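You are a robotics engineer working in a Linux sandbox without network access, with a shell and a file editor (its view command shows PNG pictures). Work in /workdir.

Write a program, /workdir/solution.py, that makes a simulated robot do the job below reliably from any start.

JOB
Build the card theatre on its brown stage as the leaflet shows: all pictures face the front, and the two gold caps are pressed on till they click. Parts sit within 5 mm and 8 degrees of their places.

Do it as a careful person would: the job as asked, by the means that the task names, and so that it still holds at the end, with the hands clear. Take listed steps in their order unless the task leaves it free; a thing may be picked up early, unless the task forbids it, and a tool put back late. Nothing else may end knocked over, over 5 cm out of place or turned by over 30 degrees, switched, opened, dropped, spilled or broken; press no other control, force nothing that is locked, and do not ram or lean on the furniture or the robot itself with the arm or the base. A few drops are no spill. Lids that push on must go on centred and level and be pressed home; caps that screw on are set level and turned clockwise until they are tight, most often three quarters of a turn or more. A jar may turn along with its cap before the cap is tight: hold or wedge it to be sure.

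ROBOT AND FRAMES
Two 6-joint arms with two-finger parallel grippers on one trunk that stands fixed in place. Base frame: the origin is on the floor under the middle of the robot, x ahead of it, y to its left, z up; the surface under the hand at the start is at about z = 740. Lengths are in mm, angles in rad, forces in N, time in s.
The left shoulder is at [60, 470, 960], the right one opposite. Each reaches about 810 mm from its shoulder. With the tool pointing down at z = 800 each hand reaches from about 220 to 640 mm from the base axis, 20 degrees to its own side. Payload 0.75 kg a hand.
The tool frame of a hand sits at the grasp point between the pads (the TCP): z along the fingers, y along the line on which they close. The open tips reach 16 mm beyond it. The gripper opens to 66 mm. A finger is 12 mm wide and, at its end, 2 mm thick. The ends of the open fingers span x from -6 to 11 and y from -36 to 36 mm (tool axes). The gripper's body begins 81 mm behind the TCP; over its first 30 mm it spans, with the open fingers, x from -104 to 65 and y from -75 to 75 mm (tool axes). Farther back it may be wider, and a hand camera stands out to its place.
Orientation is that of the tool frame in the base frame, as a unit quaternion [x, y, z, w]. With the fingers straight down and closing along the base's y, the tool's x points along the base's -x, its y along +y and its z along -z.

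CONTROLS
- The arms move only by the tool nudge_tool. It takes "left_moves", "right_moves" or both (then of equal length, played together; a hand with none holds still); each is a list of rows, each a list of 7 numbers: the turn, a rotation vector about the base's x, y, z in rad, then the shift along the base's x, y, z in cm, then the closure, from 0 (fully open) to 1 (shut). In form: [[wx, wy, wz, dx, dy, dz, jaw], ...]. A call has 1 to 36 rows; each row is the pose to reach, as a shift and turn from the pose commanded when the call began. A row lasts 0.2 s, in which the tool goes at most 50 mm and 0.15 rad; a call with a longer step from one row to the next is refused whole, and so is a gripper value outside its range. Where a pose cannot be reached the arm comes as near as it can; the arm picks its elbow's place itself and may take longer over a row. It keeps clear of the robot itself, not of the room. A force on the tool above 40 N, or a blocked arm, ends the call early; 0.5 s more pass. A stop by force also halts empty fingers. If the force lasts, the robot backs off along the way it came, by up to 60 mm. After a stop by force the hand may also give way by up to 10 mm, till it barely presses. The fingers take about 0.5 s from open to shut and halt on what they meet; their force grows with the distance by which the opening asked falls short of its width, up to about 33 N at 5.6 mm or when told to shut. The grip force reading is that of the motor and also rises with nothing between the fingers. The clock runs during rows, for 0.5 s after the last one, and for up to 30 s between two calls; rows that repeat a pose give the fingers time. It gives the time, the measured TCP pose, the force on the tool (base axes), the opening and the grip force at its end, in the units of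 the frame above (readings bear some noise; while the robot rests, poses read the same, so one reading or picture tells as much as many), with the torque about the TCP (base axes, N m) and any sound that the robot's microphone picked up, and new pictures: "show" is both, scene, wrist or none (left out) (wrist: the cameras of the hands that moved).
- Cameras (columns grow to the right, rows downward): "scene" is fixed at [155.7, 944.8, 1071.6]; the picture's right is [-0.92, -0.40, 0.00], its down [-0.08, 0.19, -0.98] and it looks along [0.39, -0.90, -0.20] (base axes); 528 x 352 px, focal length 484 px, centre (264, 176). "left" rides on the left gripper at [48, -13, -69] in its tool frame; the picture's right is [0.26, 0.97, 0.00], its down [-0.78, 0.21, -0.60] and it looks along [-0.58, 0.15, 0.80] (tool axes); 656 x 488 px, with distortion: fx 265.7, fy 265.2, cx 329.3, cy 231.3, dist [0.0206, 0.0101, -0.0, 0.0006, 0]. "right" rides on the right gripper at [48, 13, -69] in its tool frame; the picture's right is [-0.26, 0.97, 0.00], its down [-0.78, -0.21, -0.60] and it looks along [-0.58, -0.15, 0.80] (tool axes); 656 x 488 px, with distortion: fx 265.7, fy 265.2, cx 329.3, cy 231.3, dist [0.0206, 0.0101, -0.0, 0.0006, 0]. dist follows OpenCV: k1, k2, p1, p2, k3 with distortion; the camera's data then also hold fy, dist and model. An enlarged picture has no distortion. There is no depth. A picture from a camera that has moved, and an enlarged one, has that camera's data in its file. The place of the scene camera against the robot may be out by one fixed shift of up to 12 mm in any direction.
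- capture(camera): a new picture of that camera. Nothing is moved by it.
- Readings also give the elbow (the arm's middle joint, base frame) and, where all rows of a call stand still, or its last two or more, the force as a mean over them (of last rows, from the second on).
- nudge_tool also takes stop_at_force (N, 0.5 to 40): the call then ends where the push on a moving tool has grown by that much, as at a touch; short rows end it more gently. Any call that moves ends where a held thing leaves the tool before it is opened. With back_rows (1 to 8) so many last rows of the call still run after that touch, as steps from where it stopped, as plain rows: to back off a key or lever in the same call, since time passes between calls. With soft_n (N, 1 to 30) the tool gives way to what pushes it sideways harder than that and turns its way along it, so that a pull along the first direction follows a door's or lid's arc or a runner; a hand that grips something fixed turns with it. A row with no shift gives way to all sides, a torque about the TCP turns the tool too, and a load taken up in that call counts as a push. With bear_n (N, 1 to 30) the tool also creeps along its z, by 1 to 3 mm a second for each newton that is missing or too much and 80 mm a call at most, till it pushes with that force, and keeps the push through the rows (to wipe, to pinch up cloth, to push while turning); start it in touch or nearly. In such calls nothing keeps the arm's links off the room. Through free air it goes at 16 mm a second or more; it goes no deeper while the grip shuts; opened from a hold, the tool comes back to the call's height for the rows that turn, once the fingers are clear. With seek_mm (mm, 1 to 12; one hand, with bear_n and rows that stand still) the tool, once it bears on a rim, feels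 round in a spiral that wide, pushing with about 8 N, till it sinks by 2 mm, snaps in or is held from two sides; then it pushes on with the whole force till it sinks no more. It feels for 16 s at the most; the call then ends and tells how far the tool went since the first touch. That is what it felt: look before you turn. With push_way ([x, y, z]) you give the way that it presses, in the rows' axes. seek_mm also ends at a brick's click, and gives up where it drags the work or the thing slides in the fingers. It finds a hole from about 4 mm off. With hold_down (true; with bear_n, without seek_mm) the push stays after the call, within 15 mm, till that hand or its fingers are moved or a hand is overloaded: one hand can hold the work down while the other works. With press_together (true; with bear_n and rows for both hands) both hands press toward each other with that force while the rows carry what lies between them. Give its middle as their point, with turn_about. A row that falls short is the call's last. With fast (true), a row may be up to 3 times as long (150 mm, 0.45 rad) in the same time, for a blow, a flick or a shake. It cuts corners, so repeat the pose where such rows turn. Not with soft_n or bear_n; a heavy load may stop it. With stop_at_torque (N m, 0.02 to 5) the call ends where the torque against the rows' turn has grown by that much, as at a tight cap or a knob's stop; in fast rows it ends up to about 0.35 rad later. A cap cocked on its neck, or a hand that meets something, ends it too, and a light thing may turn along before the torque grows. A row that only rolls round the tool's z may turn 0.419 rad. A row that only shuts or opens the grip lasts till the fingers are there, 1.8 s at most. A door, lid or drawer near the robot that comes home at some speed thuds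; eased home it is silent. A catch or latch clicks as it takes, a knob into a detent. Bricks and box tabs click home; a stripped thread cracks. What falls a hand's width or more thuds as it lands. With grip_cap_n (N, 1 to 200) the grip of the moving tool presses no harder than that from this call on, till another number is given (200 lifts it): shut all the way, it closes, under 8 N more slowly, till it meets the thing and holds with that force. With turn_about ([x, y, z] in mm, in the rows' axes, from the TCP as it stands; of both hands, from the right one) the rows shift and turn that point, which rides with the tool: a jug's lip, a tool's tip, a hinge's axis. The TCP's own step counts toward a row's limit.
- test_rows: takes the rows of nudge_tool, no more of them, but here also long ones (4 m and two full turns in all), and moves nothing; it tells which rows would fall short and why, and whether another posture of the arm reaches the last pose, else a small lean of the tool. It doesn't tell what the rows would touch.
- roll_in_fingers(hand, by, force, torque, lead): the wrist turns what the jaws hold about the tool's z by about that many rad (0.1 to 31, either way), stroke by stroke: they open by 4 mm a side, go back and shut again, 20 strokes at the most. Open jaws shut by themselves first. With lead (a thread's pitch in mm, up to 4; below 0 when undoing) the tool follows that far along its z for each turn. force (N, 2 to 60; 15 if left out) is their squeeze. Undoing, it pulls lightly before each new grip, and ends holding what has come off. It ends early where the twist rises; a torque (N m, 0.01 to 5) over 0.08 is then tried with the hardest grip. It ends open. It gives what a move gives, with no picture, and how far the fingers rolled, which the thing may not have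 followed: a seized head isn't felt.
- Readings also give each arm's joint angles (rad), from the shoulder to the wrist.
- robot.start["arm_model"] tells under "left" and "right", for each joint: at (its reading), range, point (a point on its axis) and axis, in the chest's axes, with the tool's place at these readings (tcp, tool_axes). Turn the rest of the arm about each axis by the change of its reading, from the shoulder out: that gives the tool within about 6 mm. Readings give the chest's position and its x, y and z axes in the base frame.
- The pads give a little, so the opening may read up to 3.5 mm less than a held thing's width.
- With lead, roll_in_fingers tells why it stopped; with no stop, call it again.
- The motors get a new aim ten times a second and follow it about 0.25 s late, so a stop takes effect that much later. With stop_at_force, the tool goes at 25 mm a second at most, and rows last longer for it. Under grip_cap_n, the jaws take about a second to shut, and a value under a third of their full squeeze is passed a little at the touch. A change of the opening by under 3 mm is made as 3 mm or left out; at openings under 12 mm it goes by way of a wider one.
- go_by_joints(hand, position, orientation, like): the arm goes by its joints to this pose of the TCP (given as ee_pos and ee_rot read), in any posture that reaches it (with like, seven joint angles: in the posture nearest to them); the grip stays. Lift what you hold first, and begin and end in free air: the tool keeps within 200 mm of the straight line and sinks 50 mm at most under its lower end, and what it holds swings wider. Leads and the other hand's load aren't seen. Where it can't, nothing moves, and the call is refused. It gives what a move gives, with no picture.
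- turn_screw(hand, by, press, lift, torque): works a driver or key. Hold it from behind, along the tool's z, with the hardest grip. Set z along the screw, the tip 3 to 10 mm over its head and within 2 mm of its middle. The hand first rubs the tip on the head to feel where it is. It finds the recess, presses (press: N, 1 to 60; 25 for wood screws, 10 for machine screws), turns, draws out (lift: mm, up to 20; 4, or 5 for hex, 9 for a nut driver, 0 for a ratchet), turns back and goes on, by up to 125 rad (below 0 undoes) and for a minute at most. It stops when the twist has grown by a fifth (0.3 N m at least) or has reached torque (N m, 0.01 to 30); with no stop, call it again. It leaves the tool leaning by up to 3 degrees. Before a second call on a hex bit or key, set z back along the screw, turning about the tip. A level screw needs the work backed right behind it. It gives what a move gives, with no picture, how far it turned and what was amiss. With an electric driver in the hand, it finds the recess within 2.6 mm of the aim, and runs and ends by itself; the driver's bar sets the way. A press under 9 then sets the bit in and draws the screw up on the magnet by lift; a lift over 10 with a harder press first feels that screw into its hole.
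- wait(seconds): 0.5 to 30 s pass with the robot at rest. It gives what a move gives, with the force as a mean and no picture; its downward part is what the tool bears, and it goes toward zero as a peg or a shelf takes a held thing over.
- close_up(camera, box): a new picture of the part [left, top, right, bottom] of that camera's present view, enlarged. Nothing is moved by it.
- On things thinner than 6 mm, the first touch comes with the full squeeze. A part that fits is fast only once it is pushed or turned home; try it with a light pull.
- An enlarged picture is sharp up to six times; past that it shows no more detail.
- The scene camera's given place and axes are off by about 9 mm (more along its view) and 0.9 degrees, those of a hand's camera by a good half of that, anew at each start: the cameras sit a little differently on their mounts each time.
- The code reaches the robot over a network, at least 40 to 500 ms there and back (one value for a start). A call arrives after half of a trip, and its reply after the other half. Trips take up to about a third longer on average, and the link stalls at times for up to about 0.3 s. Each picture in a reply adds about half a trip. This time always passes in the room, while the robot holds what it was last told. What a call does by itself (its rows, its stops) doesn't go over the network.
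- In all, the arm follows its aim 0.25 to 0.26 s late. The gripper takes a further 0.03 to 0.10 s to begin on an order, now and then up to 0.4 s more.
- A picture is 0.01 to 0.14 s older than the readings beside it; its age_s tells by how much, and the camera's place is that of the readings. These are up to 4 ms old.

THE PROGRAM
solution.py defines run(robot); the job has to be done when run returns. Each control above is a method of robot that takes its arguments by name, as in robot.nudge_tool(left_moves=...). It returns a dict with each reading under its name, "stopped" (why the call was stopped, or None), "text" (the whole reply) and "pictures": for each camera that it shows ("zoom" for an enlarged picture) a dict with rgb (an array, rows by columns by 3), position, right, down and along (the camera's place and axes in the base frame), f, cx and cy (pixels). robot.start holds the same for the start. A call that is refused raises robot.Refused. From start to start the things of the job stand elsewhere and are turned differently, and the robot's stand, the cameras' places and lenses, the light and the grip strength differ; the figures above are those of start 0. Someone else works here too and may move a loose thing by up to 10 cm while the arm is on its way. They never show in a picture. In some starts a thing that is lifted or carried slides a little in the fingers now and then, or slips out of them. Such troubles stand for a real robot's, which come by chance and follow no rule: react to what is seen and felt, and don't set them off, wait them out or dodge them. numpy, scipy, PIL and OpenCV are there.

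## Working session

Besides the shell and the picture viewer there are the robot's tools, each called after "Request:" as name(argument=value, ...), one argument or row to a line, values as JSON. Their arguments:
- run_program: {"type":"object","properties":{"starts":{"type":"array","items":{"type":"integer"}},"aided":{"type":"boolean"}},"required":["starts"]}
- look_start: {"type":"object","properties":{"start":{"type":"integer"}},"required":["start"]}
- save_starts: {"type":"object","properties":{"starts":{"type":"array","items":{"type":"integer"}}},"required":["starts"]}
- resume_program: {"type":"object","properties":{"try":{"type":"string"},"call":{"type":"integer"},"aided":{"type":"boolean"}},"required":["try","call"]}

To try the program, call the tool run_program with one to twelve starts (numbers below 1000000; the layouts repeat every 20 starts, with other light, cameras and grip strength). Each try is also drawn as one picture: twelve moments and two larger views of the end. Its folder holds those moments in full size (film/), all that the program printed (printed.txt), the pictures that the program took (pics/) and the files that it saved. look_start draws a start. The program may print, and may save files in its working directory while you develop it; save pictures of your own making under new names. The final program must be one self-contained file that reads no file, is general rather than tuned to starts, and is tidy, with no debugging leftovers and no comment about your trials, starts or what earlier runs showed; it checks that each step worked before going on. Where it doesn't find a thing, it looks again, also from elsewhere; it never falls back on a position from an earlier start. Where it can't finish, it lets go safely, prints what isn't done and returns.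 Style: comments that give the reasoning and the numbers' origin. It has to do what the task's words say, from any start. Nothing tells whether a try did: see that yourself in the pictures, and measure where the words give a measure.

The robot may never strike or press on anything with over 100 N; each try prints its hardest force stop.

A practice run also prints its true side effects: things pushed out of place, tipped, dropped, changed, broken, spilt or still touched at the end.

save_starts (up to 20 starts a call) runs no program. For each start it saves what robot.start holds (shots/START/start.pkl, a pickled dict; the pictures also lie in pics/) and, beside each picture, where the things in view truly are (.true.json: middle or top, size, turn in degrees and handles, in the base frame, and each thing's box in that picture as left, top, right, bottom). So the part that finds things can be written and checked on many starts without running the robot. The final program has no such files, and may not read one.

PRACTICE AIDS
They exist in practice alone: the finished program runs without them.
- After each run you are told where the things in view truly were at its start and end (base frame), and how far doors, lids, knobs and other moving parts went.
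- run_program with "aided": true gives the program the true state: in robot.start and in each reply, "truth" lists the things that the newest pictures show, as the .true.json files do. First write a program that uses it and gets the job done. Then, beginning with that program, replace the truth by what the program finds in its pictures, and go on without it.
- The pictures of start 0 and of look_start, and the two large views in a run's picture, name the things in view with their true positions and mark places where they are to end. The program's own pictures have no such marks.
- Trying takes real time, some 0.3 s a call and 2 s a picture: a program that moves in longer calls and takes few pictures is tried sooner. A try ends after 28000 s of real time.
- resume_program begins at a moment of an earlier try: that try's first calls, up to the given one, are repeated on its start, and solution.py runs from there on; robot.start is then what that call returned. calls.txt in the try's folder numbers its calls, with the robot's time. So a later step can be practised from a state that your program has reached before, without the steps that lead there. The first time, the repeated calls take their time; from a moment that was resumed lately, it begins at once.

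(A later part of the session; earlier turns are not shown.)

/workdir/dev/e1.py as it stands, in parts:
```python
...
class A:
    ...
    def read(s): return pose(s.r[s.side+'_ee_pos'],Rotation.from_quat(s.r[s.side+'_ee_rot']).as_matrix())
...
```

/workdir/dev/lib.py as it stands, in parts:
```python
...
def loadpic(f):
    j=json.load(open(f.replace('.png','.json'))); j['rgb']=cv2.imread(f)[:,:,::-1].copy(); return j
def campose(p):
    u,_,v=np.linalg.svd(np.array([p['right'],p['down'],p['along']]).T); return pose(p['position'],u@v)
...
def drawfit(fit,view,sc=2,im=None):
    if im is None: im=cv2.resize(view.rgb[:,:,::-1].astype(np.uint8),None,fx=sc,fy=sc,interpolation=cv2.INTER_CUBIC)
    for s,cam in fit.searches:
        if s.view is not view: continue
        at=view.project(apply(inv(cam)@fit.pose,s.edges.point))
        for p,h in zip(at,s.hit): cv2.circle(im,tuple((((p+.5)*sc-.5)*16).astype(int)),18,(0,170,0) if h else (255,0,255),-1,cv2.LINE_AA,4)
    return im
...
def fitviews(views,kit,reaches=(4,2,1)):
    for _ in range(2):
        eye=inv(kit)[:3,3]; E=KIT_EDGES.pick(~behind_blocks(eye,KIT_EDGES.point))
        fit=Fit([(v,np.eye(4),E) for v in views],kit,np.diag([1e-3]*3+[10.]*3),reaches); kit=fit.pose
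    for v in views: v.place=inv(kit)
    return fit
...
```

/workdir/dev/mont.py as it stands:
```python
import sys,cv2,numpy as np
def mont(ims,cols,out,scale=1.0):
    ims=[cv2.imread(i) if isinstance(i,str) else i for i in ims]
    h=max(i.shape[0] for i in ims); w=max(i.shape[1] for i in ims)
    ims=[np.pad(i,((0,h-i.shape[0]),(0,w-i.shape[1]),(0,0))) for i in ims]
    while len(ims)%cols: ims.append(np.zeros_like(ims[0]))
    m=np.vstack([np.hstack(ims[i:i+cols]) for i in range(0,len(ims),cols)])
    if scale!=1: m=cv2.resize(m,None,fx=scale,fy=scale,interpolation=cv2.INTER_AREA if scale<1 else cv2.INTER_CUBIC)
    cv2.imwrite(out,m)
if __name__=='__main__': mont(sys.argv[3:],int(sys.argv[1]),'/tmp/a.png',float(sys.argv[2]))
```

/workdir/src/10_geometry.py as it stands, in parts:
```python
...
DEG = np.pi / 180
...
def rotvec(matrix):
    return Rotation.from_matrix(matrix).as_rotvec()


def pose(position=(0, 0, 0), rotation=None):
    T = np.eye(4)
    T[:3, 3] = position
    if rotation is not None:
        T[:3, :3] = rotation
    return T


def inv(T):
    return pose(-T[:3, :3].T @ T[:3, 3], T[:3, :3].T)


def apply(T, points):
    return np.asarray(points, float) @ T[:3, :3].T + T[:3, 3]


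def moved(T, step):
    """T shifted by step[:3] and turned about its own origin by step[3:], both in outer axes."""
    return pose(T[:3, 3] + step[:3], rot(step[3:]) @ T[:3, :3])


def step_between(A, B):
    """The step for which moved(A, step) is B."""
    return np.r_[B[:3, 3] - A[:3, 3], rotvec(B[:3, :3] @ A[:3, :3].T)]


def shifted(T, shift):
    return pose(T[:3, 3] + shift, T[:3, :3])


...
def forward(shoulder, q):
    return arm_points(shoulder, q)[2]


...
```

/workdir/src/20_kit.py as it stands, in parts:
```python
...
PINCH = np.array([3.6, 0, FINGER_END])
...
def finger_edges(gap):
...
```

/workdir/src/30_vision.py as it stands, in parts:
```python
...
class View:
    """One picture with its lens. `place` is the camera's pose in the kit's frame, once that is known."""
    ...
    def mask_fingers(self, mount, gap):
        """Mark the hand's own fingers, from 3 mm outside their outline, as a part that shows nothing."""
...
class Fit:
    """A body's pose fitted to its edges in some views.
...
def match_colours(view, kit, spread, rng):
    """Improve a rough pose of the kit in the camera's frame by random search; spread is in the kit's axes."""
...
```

Request:
run_program(
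  starts=[22,29,31],
  aided=true,
)

```text
start 22: the program ran to its end; ended at 149 s after 186 calls; force stops 0; side effects: none; picture: runs/017_start22/film.png
truly, at the start (base frame, mm): blue waves card middle [490.0, 252.0, 775.0], turned -90.0 degrees; teal waves card middle [490.0, -277.0, 779.0], turned -90.0 degrees; duck figure middle [490.0, 140.0, 790.0], turned -90.0 degrees; frog figure middle [490.0, -357.0, 787.0], turned -90.0 degrees; reeds card middle [545.0, 147.0, 800.0], turned -90.0 degrees; reeds card middle [545.0, -277.0, 800.0], turned -90.0 degrees; blossom tree middle [543.0, 247.0, 808.0], turned -90.0 degrees; autumn tree middle [544.0, -377.0, 808.0], turned -90.0 degrees; backdrop middle [708.0, 207.0, 827.0], turned -90.0 degrees; curtain arch middle [713.0, -337.0, 827.0], turned -90.0 degrees; roof rail middle [600.0, 207.0, 773.0], turned -90.0 degrees; roof rail middle [600.0, -337.0, 773.0], turned -90.0 degrees; purple bunting card middle [655.0, 207.0, 779.0], turned -90.0 degrees; cream bunting card middle [655.0, -337.0, 779.0], turned -90.0 degrees; footlight cap middle [460.0, 27.0, 765.0], turned 95.0 degrees; footlight cap middle [475.0, -138.0, 765.0], turned 69.0 degrees
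truly, at the end (base frame, mm): blue waves card middle [490.0, 252.0, 775.0], turned -90.0 degrees; teal waves card middle [490.0, -277.0, 779.0], turned -90.0 degrees; duck figure middle [490.0, 140.0, 790.0], turned -90.0 degrees; frog figure middle [490.0, -357.0, 787.0], turned -90.0 degrees; boat figure middle [490.0, -417.0, 797.0], turned -90.0 degrees; reeds card middle [545.0, 147.0, 800.0], turned -90.0 degrees; reeds card middle [545.0, -277.0, 800.0], turned -90.0 degrees; blossom tree middle [543.0, 247.0, 808.0], turned -90.0 degrees; autumn tree middle [544.0, -377.0, 808.0], turned -90.0 degrees; backdrop middle [708.0, 207.0, 827.0], turned -90.0 degrees; curtain arch middle [713.0, -337.0, 827.0], turned -90.0 degrees; roof rail middle [600.0, 207.0, 773.0], turned -90.0 degrees; roof rail middle [600.0, -337.0, 773.0], turned -90.0 degrees; purple bunting card middle [655.0, 207.0, 779.0], turned -90.0 degrees; cream bunting card middle [655.0, -337.0, 779.0], turned -90.0 degrees; footlight cap middle [460.0, 27.0, 765.0], turned 95.0 degrees
[600. -65. 756.]

start 29: the program ran to its end; ended at 153 s after 186 calls; force stops 0; side effects: none; picture: runs/017_start29/film.png
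truly, at the start (base frame, mm): blue waves card middle [290.0, 252.0, 775.0], turned -90.0 degrees; teal waves card middle [290.0, -277.0, 779.0], turned -90.0 degrees; duck figure middle [290.0, 139.0, 790.0], turned -90.0 degrees; frog figure middle [290.0, -357.0, 787.0], turned -90.0 degrees; boat figure middle [290.0, -417.0, 797.0], turned -90.0 degrees; reeds card middle [345.0, 147.0, 800.0], turned -90.0 degrees; reeds card middle [345.0, -277.0, 800.0], turned -90.0 degrees; blossom tree middle [343.0, 247.0, 808.0], turned -90.0 degrees; autumn tree middle [343.0, -377.0, 808.0], turned -90.0 degrees; backdrop middle [508.0, 207.0, 827.0], turned -90.0 degrees; curtain arch middle [513.0, -337.0, 827.0], turned -90.0 degrees; roof rail middle [400.0, 207.0, 773.0], turned -90.0 degrees; roof rail middle [400.0, -337.0, 773.0], turned -90.0 degrees; purple bunting card middle [455.0, 207.0, 779.0], turned -90.0 degrees; cream bunting card middle [455.0, -337.0, 779.0], turned -90.0 degrees; footlight cap middle [275.0, -149.0, 765.0], turned -90.0 degrees
truly, at the end (base frame, mm): blue waves card middle [290.0, 252.0, 775.0], turned -90.0 degrees; teal waves card middle [290.0, -277.0, 779.0], turned -90.0 degrees; duck figure middle [290.0, 139.0, 790.0], turned -90.0 degrees; frog figure middle [290.0, -357.0, 787.0], turned -90.0 degrees; boat figure middle [290.0, -417.0, 797.0], turned -90.0 degrees; reeds card middle [345.0, 147.0, 800.0], turned -90.0 degrees; reeds card middle [345.0, -277.0, 800.0], turned -90.0 degrees; blossom tree middle [343.0, 247.0, 808.0], turned -90.0 degrees; autumn tree middle [343.0, -377.0, 808.0], turned -90.0 degrees; backdrop middle [508.0, 207.0, 827.0], turned -90.0 degrees; curtain arch middle [513.0,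 -337.0, 827.0], turned -90.0 degrees; roof rail middle [400.0, 207.0, 773.0], turned -90.0 degrees; roof rail middle [400.0, -337.0, 773.0], turned -90.0 degrees; purple bunting card middle [455.0, 207.0, 779.0], turned -90.0 degrees; cream bunting card middle [455.0, -337.0, 779.0], turned -90.0 degrees; orange t-shirt middle [644.0, 507.0, 778.0], its own corners (two of the hem, then the upper outer ends) [[600.0, 522.0, 745.0], [655.0, 525.0, 745.0], [743.0, 526.0, 745.0], [599.0, 455.0, 745.0]], the middle of its top edge [674.0, 505.0, 801.0], 19% lying open
[400. -65. 756.]

start 31: the program ran to its end; ended at 140 s after 186 calls; force stops 0; side effects: none; picture: runs/017_start31/film.png
truly, at the start (base frame, mm): blue waves card middle [440.0, 252.0, 775.0], turned -90.0 degrees; teal waves card middle [440.0, -277.0, 779.0], turned -90.0 degrees; duck figure middle [440.0, 140.0, 790.0], turned -90.0 degrees; frog figure middle [440.0, -357.0, 787.0], turned -90.0 degrees; boat figure middle [440.0, -417.0, 797.0], turned -90.0 degrees; reeds card middle [495.0, 147.0, 800.0], turned -90.0 degrees; reeds card middle [495.0, -277.0, 800.0], turned -90.0 degrees; blossom tree middle [493.0, 247.0, 808.0], turned -90.0 degrees; autumn tree middle [494.0, -377.0, 808.0], turned -90.0 degrees; backdrop middle [658.0, 207.0, 827.0], turned -90.0 degrees; curtain arch middle [663.0, -337.0, 827.0], turned -90.0 degrees; roof rail middle [550.0, 207.0, 773.0], turned -90.0 degrees; roof rail middle [550.0, -337.0, 773.0], turned -90.0 degrees; purple bunting card middle [605.0, 207.0, 779.0], turned -90.0 degrees; cream bunting card middle [605.0, -337.0, 779.0], turned -90.0 degrees; footlight cap middle [417.0, -22.0, 765.0], turned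 55.0 degrees
truly, at the end (base frame, mm): blue waves card middle [440.0, 252.0, 775.0], turned -90.0 degrees; teal waves card middle [440.0, -277.0, 779.0], turned -90.0 degrees; duck figure middle [440.0, 140.0, 790.0], turned -90.0 degrees; frog figure middle [440.0, -357.0, 787.0], turned -90.0 degrees; boat figure middle [440.0, -417.0, 797.0], turned -90.0 degrees; reeds card middle [495.0, 147.0, 800.0], turned -90.0 degrees; reeds card middle [495.0, -277.0, 800.0], turned -90.0 degrees; blossom tree middle [493.0, 247.0, 808.0], turned -90.0 degrees; autumn tree middle [494.0, -377.0, 808.0], turned -90.0 degrees; backdrop middle [658.0, 207.0, 827.0], turned -90.0 degrees; curtain arch middle [663.0, -337.0, 827.0], turned -90.0 degrees; roof rail middle [550.0, 207.0, 773.0], turned -90.0 degrees; roof rail middle [550.0, -337.0, 773.0], turned -90.0 degrees; purple bunting card middle [605.0, 207.0, 779.0], turned -90.0 degrees; cream bunting card middle [605.0, -337.0, 779.0], turned -90.0 degrees; footlight cap middle [417.0, -22.0, 765.0], turned 55.0 degrees
[550. -65. 756.]
```

```bash
cd /workdir && cat >> src/30_vision.py <<'E'

def find_mount(picture, gap, mount):
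    """The camera's true pose in the tool's frame, from the outline of the black fingers in its picture."""
    view = View(picture)
    view.rgb = np.repeat(2 * np.clip(view.rgb.max(2, keepdims=True), 0, 110), 3, axis=2)
    firmness = np.diag(1 / np.array([6, 6, 6, 0.5 * DEG, 0.5 * DEG, 0.5 * DEG]) ** 2)
    edges = finger_edges(gap)
    fits = [Fit([(view, np.eye(4), edges)], inv(mount), firmness, (40, 16, 6, 3), shifted(inv(mount), shift))
            for shift in np.r_[np.zeros((1, 3)), 7 * np.eye(3), -7 * np.eye(3)]]
    fit = Fit([(View(picture), np.eye(4), edges)], inv(mount), firmness, (3, 2), max(fits, key=lambda f: f.found).pose)
    return inv(fit.pose), fit.share
E
cat > /tmp/t.py <<'E'
exec(open('/workdir/dev/lib.py').read())
for s in range(20):
    st=pickle.load(open(f'shots/{s}/start.pkl','rb')); o=[]
    for side in('left','right'):
        p=st['pictures'][side]; T=pose(st[side+'_ee_pos'],Rotation.from_quat(st[side+'_ee_rot']).as_matrix()); M=inv(T)@campose(p)
        m,sh=find_mount(p,st[side+'_finger_gap'],M); o+=[M[:3,3].round(),(step_between(M,m)/[1,1,1,DEG,DEG,DEG]).round(1),round(sh,2)]
    print(s,*o)
for s in (22,29,31):
    K,L=pickle.load(open(f'runs/017_start{s}/log.pkl','rb'))
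    for side in('left','right'):
        l=[x for x in L if x[0]==side]; M=inv(l[0][2])@campose(l[0][4])
        m,sh=find_mount(loadpic(f'runs/017_start{s}/pics/000_{side}.png'),66,M); print(s,side,step_between(M,m)/[1,1,1,DEG,DEG,DEG],sh)
        for x in l[::20]:
            m2,sh=find_mount(x[4],x[3],M); print('   ',x[3],apply(inv(m2),PINCH)-apply(inv(m),PINCH),step_between(m,m2)[3:]/DEG,sh)
E
python3 /tmp/t.py
```

```text
0 [ 48. -13. -69.] [ 1.4  5.1 -2.6 -0.1  0.2 -0.3] 0.97 [ 49.  13. -70.] [-1.6  4.3 10.4 -0.4  0.2 -1.3] 0.86
1 [ 48. -12. -69.] [ 0.6 -1.2  2.4  0.   0.2 -0.2] 0.94 [ 47.  13. -70.] [-3.2  0.   4.2 -0.   0.1  0.3] 0.99
2 [ 47. -13. -69.] [ 4.7  3.8 -9.7 -0.2 -0.  -0.6] 1.0 [ 48.  12. -70.] [-3.8 -0.5 -3.7 -0.2 -1.1  0.1] 0.99
3 [ 48. -13. -69.] [ 2.1  0.9  2.6  0.1 -0.   0. ] 1.0 [ 49.  13. -70.] [ 2.7 -1.2 -3.9  0.2 -0.   0.5] 1.0
4 [ 48. -13. -69.] [1.6 2.7 5.7 0.1 0.1 0.2] 0.97 [ 49.  12. -70.] [-3.3  1.2  5.  -0.2 -0.1  0.1] 0.98
5 [ 48. -13. -69.] [-12.2  -1.3   7.    0.   -0.8  -0.1] 1.0 [ 49.  13. -70.] [-0.4 -3.3 -0.2  0.6 -0.4 -0.1] 0.97
6 [ 48. -12. -69.] [-2.2 -1.8  6.6  0.1  0.1 -0.2] 0.99 [ 47.  12. -70.] [ 5.3 -3.  -3.  -0.1  0.4  0.2] 0.97
7 [ 48. -13. -69.] [ 2.  -2.8  5.1 -0.1  0.4 -0.3] 0.99 [ 49.  12. -70.] [-1.6  6.5  0.  -0.1 -0.1  0. ] 0.97
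8 [ 47. -12. -69.] [-1.7  0.9 -4.9 -0.5 -0.2  0. ] 0.99 [ 48.  12. -70.] [ 2.8 -3.4 -0.8  0.1  0.2  0.2] 0.92
9 [ 48. -13. -69.] [ 0.9  3.2  3.  -0.2  0.   0.1] 0.99 [ 49.  12. -70.] [-6.  -0.8  1.2  0.2 -0.  -0.3] 0.97
10 [ 47. -12. -69.] [ 3.2  2.5  0.4  0.4  0.  -0.2] 0.97 [ 48.  11. -70.] [-9.   2.8  7.6  0.5 -0.9 -0.5] 0.99
11 [ 48. -12. -69.] [ 2.  -3.8 -2.3  0.3  0.6 -0.2] 0.98 [ 47.  14. -70.] [ 3.2 -1.9  2.4  0.1 -0.2 -0.1] 0.97
12 [ 48. -12. -69.] [-11.   -3.    8.9   0.   -0.2  -0.4] 1.0 [ 48.  14. -70.] [-8.  -1.9  9.7 -0.  -0.4  0.1] 1.0
13 [ 47. -13. -69.] [ 2.5  3.1  3.2 -0.5  0.2  0.3] 0.98 [ 47.  12. -70.] [ 1.5  2.4 -1.2 -0.2  0.1 -0. ] 0.99
14 [ 47. -13. -69.] [ 4.5 -2.  -6.  -0.1  0.3  0.3] 0.99 [ 49.  11. -70.] [ 3.   0.5 -2.9 -0.2 -0.4  0.2] 0.97
15 [ 48. -13. -69.] [  1.6   1.4 -11.1   0.4  -0.2   0. ] 0.99 [ 48.  14. -70.] [ 3.4  0.7 -9.8 -0.1 -0.3 -0.1] 1.0
16 [ 48. -13. -69.] [-1.6 -3.4 -4.  -0.4 -0.5 -0.1] 0.99 [ 48.  14. -70.] [-3.9 -6.7 -1.3  0.1 -0.2  0.1] 0.97
17 [ 47. -13. -69.] [ 3.9 -2.  -0.6  0.3 -0.  -1.1] 0.98 [ 49.  12. -70.] [-6.7 -2.7 10.   0.1 -0.6 -0.1] 1.0
18 [ 48. -12. -69.] [-3.7  3.9  0.2 -0.8 -0.5  0.4] 1.0 [ 47.  12. -70.] [ 4.5  4.8  1.7 -0.3  0.7 -0. ] 0.98
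19 [ 48. -12. -69.] [ 4.8 -7.9 -5.2 -0.1 -0.3 -0.4] 0.98 [ 47.  13. -70.] [ 0.1 -2.3  7.9  0.2  0.2  0.1] 0.97
22 left [  3.51  -4.85 -12.45   0.11  -0.65   0.22] 1.0
    20.1 [-0.12  0.6  -2.  ] [ 0.14  0.41 -0.26] 0.991869918699187
    20.1 [-0.1   0.44 -1.57] [ 0.15  0.33 -0.25] 0.9512195121951219
    20.1 [-0.2   0.75 -2.84] [ 0.12  0.41 -0.32] 0.8818897637795275
22 right [-3.46 -8.19  4.63 -0.02  0.56  0.27] 1.0
    20.4 [-0.01  0.11 -0.34] [-0.07  0.29  0.18] 0.9930555555555556
    20.4 [-0.03  0.24 -0.8 ] [-0.01  0.3   0.26] 0.9655172413793104
    20.4 [-0.02  0.17 -0.53] [-0.09  0.31  0.17] 0.9791666666666666
29 left [ 1.62  7.34 -3.24 -0.29  0.09 -0.2 ] 0.9666666666666667
    19.8 [ 0.08  0.12 -0.36] [ 0.09  0.26 -0.19] 0.8970588235294118
    19.8 [ 0.02  0.04 -0.1 ] [ 0.08  0.27 -0.13] 0.9629629629629629
    19.8 [ -0.41   2.86 -12.71] [-0.05 -0.1   1.3 ] 0.7748344370860927
29 right [ 3.33  3.93 -5.24 -0.43 -0.1  -0.02] 0.9863013698630136
    19.8 [ 0.14  0.36 -1.51] [-0.15  0.29  0.16] 0.9375
    19.8 [ 0.32  0.68 -2.86] [0.06 0.35 0.22] 0.8863636363636364
    19.8 [ 0.19  0.45 -1.73] [-0.16  0.3   0.07] 0.9307692307692308
31 left [ 7.64  4.88 -3.2  -0.34  0.04 -0.02] 0.9795918367346939
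    20.1 [-0.5   1.77 -9.92] [-0.29 -0.06  0.86] 0.7605633802816901
    20.1 [-0.51  1.74 -9.79] [-0.29 -0.08  0.87] 0.7448275862068966
    20.1 [ -0.49   1.74 -10.07] [-0.32 -0.13  0.78] 0.7876712328767124
31 right [ 0.47 -6.28  1.21 -0.18 -0.2  -0.15] 0.9808917197452229
    20.1 [-0.01  0.1  -0.16] [0.   0.37 0.36] 0.9788732394366197
    20.1 [-0.07  0.18 -0.34] [-0.01  0.41  0.46] 0.9051094890510949
    20.1 [ 0.    0.17 -0.32] [0.05 0.41 0.4 ] 0.972027972027972
```

```bash
cd /workdir && cat > /tmp/t.py <<'E'
exec(open('/workdir/dev/lib.py').read())
rng=np.random.default_rng(0); out={}
s=int(sys.argv[1])
K,L=pickle.load(open(f'runs/017_start{s}/log.pkl','rb')); ims=[]
for side in('left','right'):
    l=[x for x in L if x[0]==side]; M=inv(l[0][2])@campose(l[0][4])
    m,sh=find_mount(loadpic(f'runs/017_start{s}/pics/000_{side}.png'),66,M); E=np.eye(4); res=[]
    for i,(_,q,T,gap,p,qa,r) in enumerate(l):
        v=View(p); v.mask_fingers(m,gap); kit=inv(T@E@m)@pose(K)
        if i==0: kit=match_colours(v,kit,np.array([20,20,8,.06,.06,.06]),rng)
        best=None
        for t in range(12):
            k=kit if t==0 else inv(m)@moved(np.eye(4),np.r_[rng.normal(0,2,3),rng.normal(0,.02,3)])@m@kit
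            fit=fitviews([v],k,(10,5,2))
            if best is None or fit.found*fit.share>best.found*best.share: best=fit
            if best.share>.8: break
        tool=inv(best.pose)@inv(m); e=inv(T)@pose(K)@tool
        if best.share>.65: E=e
        res.append((q,T,tool,best.share,best.found,qa,m))
        if s==22 and side=='left': print(i,tool[:3,3].round(),best.found,round(best.share,2),step_between(T,pose(K)@tool)[:3].round(1),(rotvec(e[:3,:3])*1e3).round(),(q/DEG).round())
        if i%5==0: ims.append(drawfit(best,v,1))
    out[side]=res
pickle.dump((K,out),open(f'/tmp/loc{s}.pkl','wb'))
if s==22: mont(ims[:9],3,'/tmp/a.png')
E
rm /tmp/a.png; python3 /tmp/t.py 29 & python3 /tmp/t.py 22; python3 /tmp/t.py 31; wait
```

```text
0 [-58.  31. 149.] 876 0.94 [ 0.7 -0.2 -2.9] [-0. 11.  9.] [-42.  58.  32. -19.  57.  60.]
1 [-60.  32. 146.] 924 0.93 [-0.3 -0.8 -2.2] [ 3.  8. 10.] [-42.  56.  37. -20.  54.  61.]
2 [-57.  32. 147.] 899 0.94 [ 0.5 -0.4 -2.8] [ 0. 12.  9.] [-42.  57.  35. -19.  55.  60.]
3 [-57.  31. 144.] 904 0.93 [ 0.3 -0.4 -2.6] [ 1. 12. 11.] [-42.  57.  36. -18.  53.  59.]
4 [-52.  49. 170.] 963 0.96 [ 0.7 -0.2 -2.6] [-1. 13.  8.] [-42.  56.  31. -11.  61.  55.]
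5 [-34.  69. 128.] 1011 0.94 [ 0.4 -0.6 -2.4] [ 3. 11. 10.] [-37.  54.  46. -26.  47.  70.]
6 [-52.  63. 127.] 1061 0.94 [ 0.3 -0.5 -2.7] [ 2. 13.  9.] [-37.  56.  41. -29.  55.  67.]
7 [-57.  62. 123.] 1014 0.96 [ 0.8 -0.  -2.1] [-1. 16.  8.] [-40.  59.  32. -15.  64.  56.]
8 [-44.  68. 157.] 1030 0.94 [ 0.7 -0.4 -1.9] [-0. 13.  9.] [-39.  56.  33. -19.  62.  59.]
9 [-51.  35. 123.] 881 0.92 [ 0.1 -0.5 -2.6] [ 4. 11.  9.] [-40.  56.  44. -28.  45.  70.]
10 [-47.  69. 154.] 1023 0.97 [ 0.7 -0.5 -2.1] [-1. 13. 10.] [-41.  54.  38. -11.  58.  57.]
11 [-47.  69. 152.] 1008 0.97 [ 0.9 -0.2 -2.1] [-0. 13.  9.] [-41.  55.  35. -10.  61.  56.]
12 [-51.  70. 151.] 987 0.97 [ 0.2 -0.2 -2.4] [ 0. 14.  9.] [-41.  53.  39.  -9.  58.  57.]
13 [-53.  66. 158.] 1013 0.96 [ 0.8 -0.3 -2.5] [-1. 14.  8.] [-42.  53.  37.  -8.  60.  56.]
14 [-56.  58. 116.] 1031 0.96 [ 0.3 -0.4 -2.5] [ 2. 14.  7.] [-38.  60.  35. -29.  60.  64.]
15 [-55.  68. 132.] 973 0.93 [-0.  -0.4 -2.5] [ 5. 11. 11.] [-38.  49.  56. -32.  42.  77.]
16 [-48.  28. 129.] 887 0.92 [ 0.5 -0.5 -2.6] [ 2. 12. 10.] [-41.  58.  37. -26.  49.  67.]
17 [-16.  66. 129.] 1003 0.93 [ 0.4 -0.6 -2.5] [ 3. 13.  9.] [-38.  61.  31. -19.  55.  64.]
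18 [-50.  57. 159.] 999 0.97 [ 0.7 -0.2 -2.3] [-0. 13.  8.] [-39.  57.  31. -21.  63.  59.]
19 [-46.  40. 141.] 897 0.92 [ 0.4 -0.5 -2.3] [ 2. 10. 10.] [-40.  54.  43. -24.  46.  68.]
20 [-63. 347. 164.] 620 0.73 [ 0.2 -1.8 -2.2] [-1. 12. 12.] [-20.  23.  87.  -3.  54.  71.]
21 [-63. 347. 168.] 631 0.74 [ 0.5 -2.2 -1.8] [-4. 10. 12.] [-20.  23.  86.  -3.  54.  72.]
22 [-62. 344. 165.] 628 0.74 [-0.2 -1.3 -3.4] [ 0. 12. 12.] [-21.  23.  86.  -2.  54.  71.]
23 [-67. 342. 168.] 654 0.76 [ 0.1 -1.2 -2.1] [-2. 10. 11.] [-22.  22.  87.  -1.  54.  70.]
24 [ 33. 307. 131.] 394 0.52 [ 0.4 -0.9 -0.5] [ 3. 17.  8.] [-16.  53.  41. -17.  75.  78.]
25 [-34. 315. 155.] 618 0.66 [ 0.5  0.4 -0.8] [ 2. 14.  6.] [-22.  39.  59.  -6.  76.  70.]
26 [ 29. 269. 139.] 500 0.59 [ 0.6 -2.1 -1.2] [ 5. 18.  5.] [-17.  53.  42. -27.  72.  80.]
27 [ 17. 298. 163.] 543 0.65 [-1.1 -2.1 -1.4] [ 5. 16.  7.] [-13.  43.  59. -36.  64.  93.]
28 [ 12. 200. 148.] 856 0.78 [ 0.6 -0.7 -2. ] [ 5. 20.  6.] [-23.  50.  48. -30.  61.  80.]
29 [-72. 204. 160.] 567 0.65 [ 1.1 -0.4 -1.2] [-2. 13.  8.] [-37.  40.  58.   4.  72.  53.]
30 [ 17. 271. 149.] 556 0.64 [-0.4 -1.7 -1.7] [ 3. 15.  6.] [-18.  47.  51. -25.  67.  80.]
31 [ 19. 269. 148.] 546 0.64 [ 0.2 -1.8 -1.5] [ 5. 16.  5.] [-18.  48.  48. -25.  69.  80.]
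32 [ 21. 271. 147.] 545 0.62 [ 0.3 -1.5 -1.3] [ 3. 17.  5.] [-18.  49.  46. -25.  71.  79.]
33 [ 22. 273. 143.] 534 0.62 [-0.  -1.8 -1. ] [ 4. 16.  6.] [-17.  50.  47. -25.  70.  79.]
34 [-58.  75. 164.] 1174 0.83 [ 2.1  0.7 -0.3] [-9. -1. 11.] [-49.  52.  39.  20.  62. -41.]
35 [-80.  91. 201.] 1066 0.81 [ 1.7 -0.   1.7] [-10.   0.   9.] [-52.  48.  42.  27.  70. -55.]
36 [-85. 127. 195.] 1052 0.85 [1.6 0.3 0.7] [-13.  -0.   8.] [-47.  43.  48.  17.  72. -45.]
37 [-139.   99.  137.] 812 0.79 [ 1.5  0.9 -1.4] [-9.  7. 12.] [-50.  35.  74.   9.  46. -19.]
38 [-112.   96.  154.] 812 0.79 [ 1.8  0.5 -1.6] [-11.  -2.  11.] [-50.  41.  59.  15.  59. -36.]
39 [-83.  69. 157.] 1145 0.83 [1.4 0.1 0.8] [-8. -2. 13.] [-54.  49.  49.  31.  58. -58.]
40 [-126.   61.  144.] 853 0.8 [ 1.9  1.  -1.3] [-13.   3.   6.] [-51.  56.  31.   6.  79. -23.]
41 [-129.   63.  140.] 858 0.81 [ 2.   1.  -0.9] [-13.   3.   6.] [-51.  54.  35.   5.  77. -23.]
42 [-128.   64.  140.] 851 0.81 [ 2.2  0.5 -1.1] [-13.   1.   5.] [-51.  55.  33.   5.  79. -23.]
43 [-129.   61.  144.] 861 0.81 [ 1.5  0.2 -1.1] [-13.   3.   7.] [-51.  55.  32.   5.  80. -23.]
44 [-95. 127. 184.] 949 0.77 [ 1.3  0.3 -2.1] [-10.   4.  10.] [-44.  36.  62.   3.  58.  -7.]
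```

View /tmp/a.png

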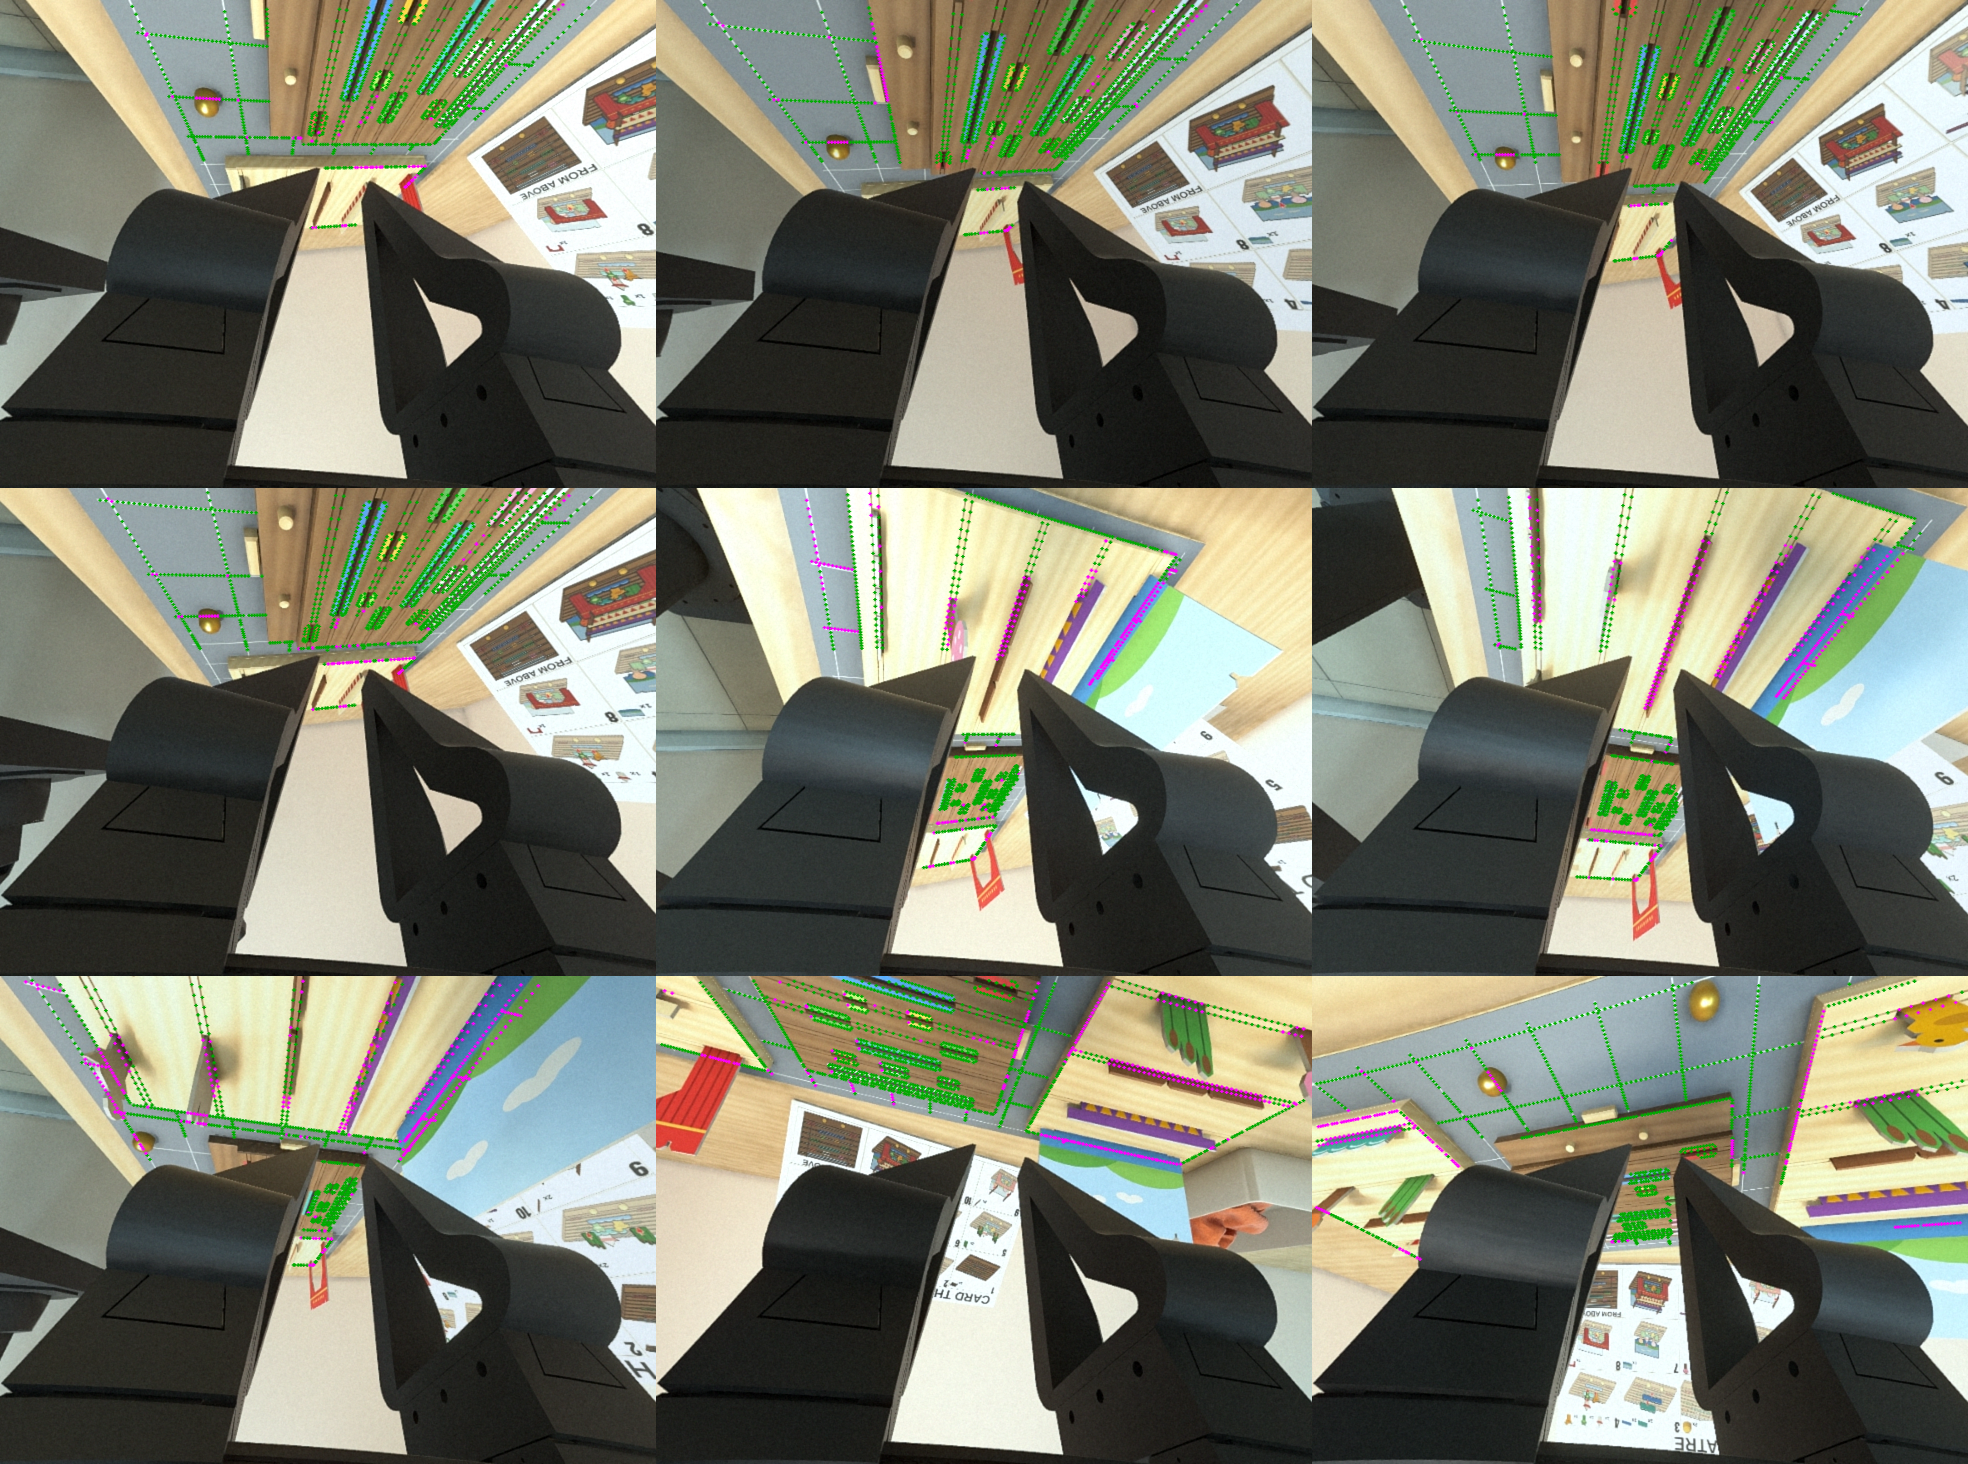

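```bash
cd /workdir && cat > /tmp/t.py <<'E'
exec(open('/workdir/dev/lib.py').read())
np.set_printoptions(precision=1)
for s in (22,29,31):
    K,out=pickle.load(open(f'/tmp/loc{s}.pkl','rb'))
    for side,res in out.items():
        sh=np.array([60,470 if side=='left' else -470,960.]); print(s,side,'minshare',sorted(round(r[3],2) for r in res)[:3])
        F={k:[] for k in('tool','joint','kit','grav','dir')}; Y=[]; pq=res[0][0]; bl=np.zeros(6)
        for q,T,tool,share,found,qa,m in res:
            J=np.array([step_between(T,forward(sh,q+1e-5*e))/1e-5 for e in np.eye(6)]).T; R=T[:3,:3]
            B=np.zeros((6,6)); B[:3,:3]=R*3; B[3:,3:]=R*.05; F['tool'].append(B); F['joint'].append(J*.02)
            B=np.eye(6)*[3,3,3,.003,.003,.003]; F['kit'].append(B[:,:3])
            c=T[:3,3]-110*T[:3,2]; tq=(J[:3]+np.cross(J[3:].T,c-T[:3,3]).T)[2]; F['grav'].append(J*tq/[500,500,300,90,90,90]*.02)
            bl=np.clip(bl+(q-pq)/.003,-1,1); pq=q; F['dir'].append(J*bl*.005)
            Y.append(step_between(T,pose(K)@tool))
        Y=np.array(Y); W=1/np.array([.5]*3+[.002]*3); print('  raw',Y.mean(0)*[1,1,1,1e3,1e3,1e3],Y.std(0)*[1,1,1,1e3,1e3,1e3])
        for use in(['tool','kit'],['tool','kit','joint'],['tool','kit','joint','grav'],['tool','kit','joint','grav','dir']):
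            A=np.concatenate([np.array(F[k]) for k in use],2)*W[:,None]; A=A.reshape(-1,A.shape[2]); y=(Y*W).ravel(); w=np.ones(len(y))
            for _ in range(5): x=np.linalg.solve(A.T@(A*w[:,None])+np.eye(A.shape[1]),A.T@(w*y)); r=y-A@x; w=1/(1+(r/3)**2)
            print('  ',use[-1],(r.reshape(-1,6)/W).std(0)*[1,1,1,1e3,1e3,1e3],*([x[:6]*[3,3,3,50,50,50],x[6:9]*3,x[9:15]*20] if use[-1]=='joint' else [x[-6:]*5] if use[-1]=='dir' else []))
E
python3 /tmp/t.py
```

```text
22 left minshare [0.52, 0.59, 0.62]
  raw [ 0.7 -0.5 -1.7 14.6 -2.9 -4.8] [0.7 0.8 1.  1.9 2.3 1.7]
   kit [0.4 0.7 1.  3.  7.2 2.9]
   joint [0.3 0.5 0.7 1.8 1.5 0.9] [-1.   0.1 -1.1 -1.8  2.1 -0.9] [ 3.4 -0.3 -2.9] [-5.2 -6.1  9.7 12.2  2.4 -0.2]
   grav [0.3 0.5 0.6 1.7 1.3 1.1]
   dir [0.3 0.4 0.6 1.6 1.3 1.1] [-0.3 -0.1 -0.3  0.3  0.  -0.1]
22 right minshare [0.65, 0.71, 0.72]
  raw [  0.5   0.4   1.8  37.6  16.7 -83.8] [ 1.1  1.3  1.   9.7 13.7  4.6]
   kit [ 1.   1.2  1.1 12.4 11.3  6.3]
   joint [0.2 0.4 0.3 1.1 1.5 0.7] [-0.4 -0.1  0.7 -1.7  3.  60.8] [-6.  -0.5  0.5] [ -9.6   4.3  -7.   24.2 -19.4   9.7]
   grav [0.2 0.4 0.3 1.1 1.5 0.7]
   dir [0.2 0.4 0.3 1.  1.5 0.7] [-0.   0.3  0.2  0.2  0.1 -0.1]
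29 left minshare [0.29, 0.33, 0.33]
  raw [ -2.7   1.3  -2.5  65.1 -44.2 -83.1] [ 9.2  3.3  4.4 10.5 23.2 18.8]
   kit [ 9.3  3.1  4.4 11.4 37.2 21. ]
   joint [ 9.8  2.8  4.1 10.9 24.5 13.2] [ 0.6  1.3  0.9 -4.   4.6 45.2] [1.9 0.1 4.2] [-16.8  15.   -5.2  52.6  14.6   7.2]
   grav [ 9.7  2.7  4.  10.7 24.6 13.1]
   dir [ 9.7  2.7  4.  10.8 24.2 13.2] [-0.1  0.2  0.7  0.3 -0.9  0.6]
29 right minshare [0.62, 0.63, 0.65]
  raw [  1.6  -0.9  -1.4 -31.8   0.5  32.5] [2.3 1.9 1.5 5.9 8.2 7.1]
   kit [ 1.4  1.3  1.7 10.3 18.4  8.3]
   joint [0.3 0.3 0.7 2.3 1.8 1.2] [ -0.4   0.2   1.    0.2   3.1 -13.1] [5.6 1.3 0.7] [  7.5  -1.5   3.9 -22.7  20.8  -2.1]
   grav [0.3 0.3 0.6 2.3 1.7 1.1]
   dir [0.3 0.3 0.6 2.2 1.6 1.1] [ 0.1  0.   0.1  0.5  0.3 -0.1]
31 left minshare [0.47, 0.52, 0.53]
  raw [ 1.   1.4 -1.6  5.1 16.5  4.3] [0.8 1.2 0.7 4.1 2.5 4.5]
   kit [0.5 0.9 0.8 8.4 1.8 3.8]
   joint [0.2 0.2 0.3 1.4 0.9 1.1] [-0.3 -0.   0.3 -0.5 -0.5 -9.8] [ 4.7  0.8 -1.3] [-1.7 -4.   4.3 -0.4 15.9 -1.6]
   grav [0.2 0.2 0.3 1.3 0.8 1.1]
   dir [0.2 0.2 0.3 1.3 0.8 1. ] [0.  0.  0.2 0.  0.2 0.4]
31 right minshare [0.66, 0.68, 0.72]
  raw [ -0.    1.5  -0.1   8.3 -19.2 -28.8] [0.6 1.6 0.9 8.6 5.2 6.7]
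   kit [ 0.4  1.2  1.1 17.3  3.6  5.6]
   joint [0.3 0.4 0.7 1.4 1.4 0.9] [ 0.2 -0.2 -0.4  3.   1.7 17.7] [-5.8  1.4  1.8] [ -1.8   4.9   3.6  -2.5 -35.3   2.8]
   grav [0.3 0.3 0.6 1.2 1.6 0.9]
   dir [0.3 0.3 0.6 1.3 1.6 0.8] [ 0.1  0.4  0.6 -0.   0.2  0.2]
```

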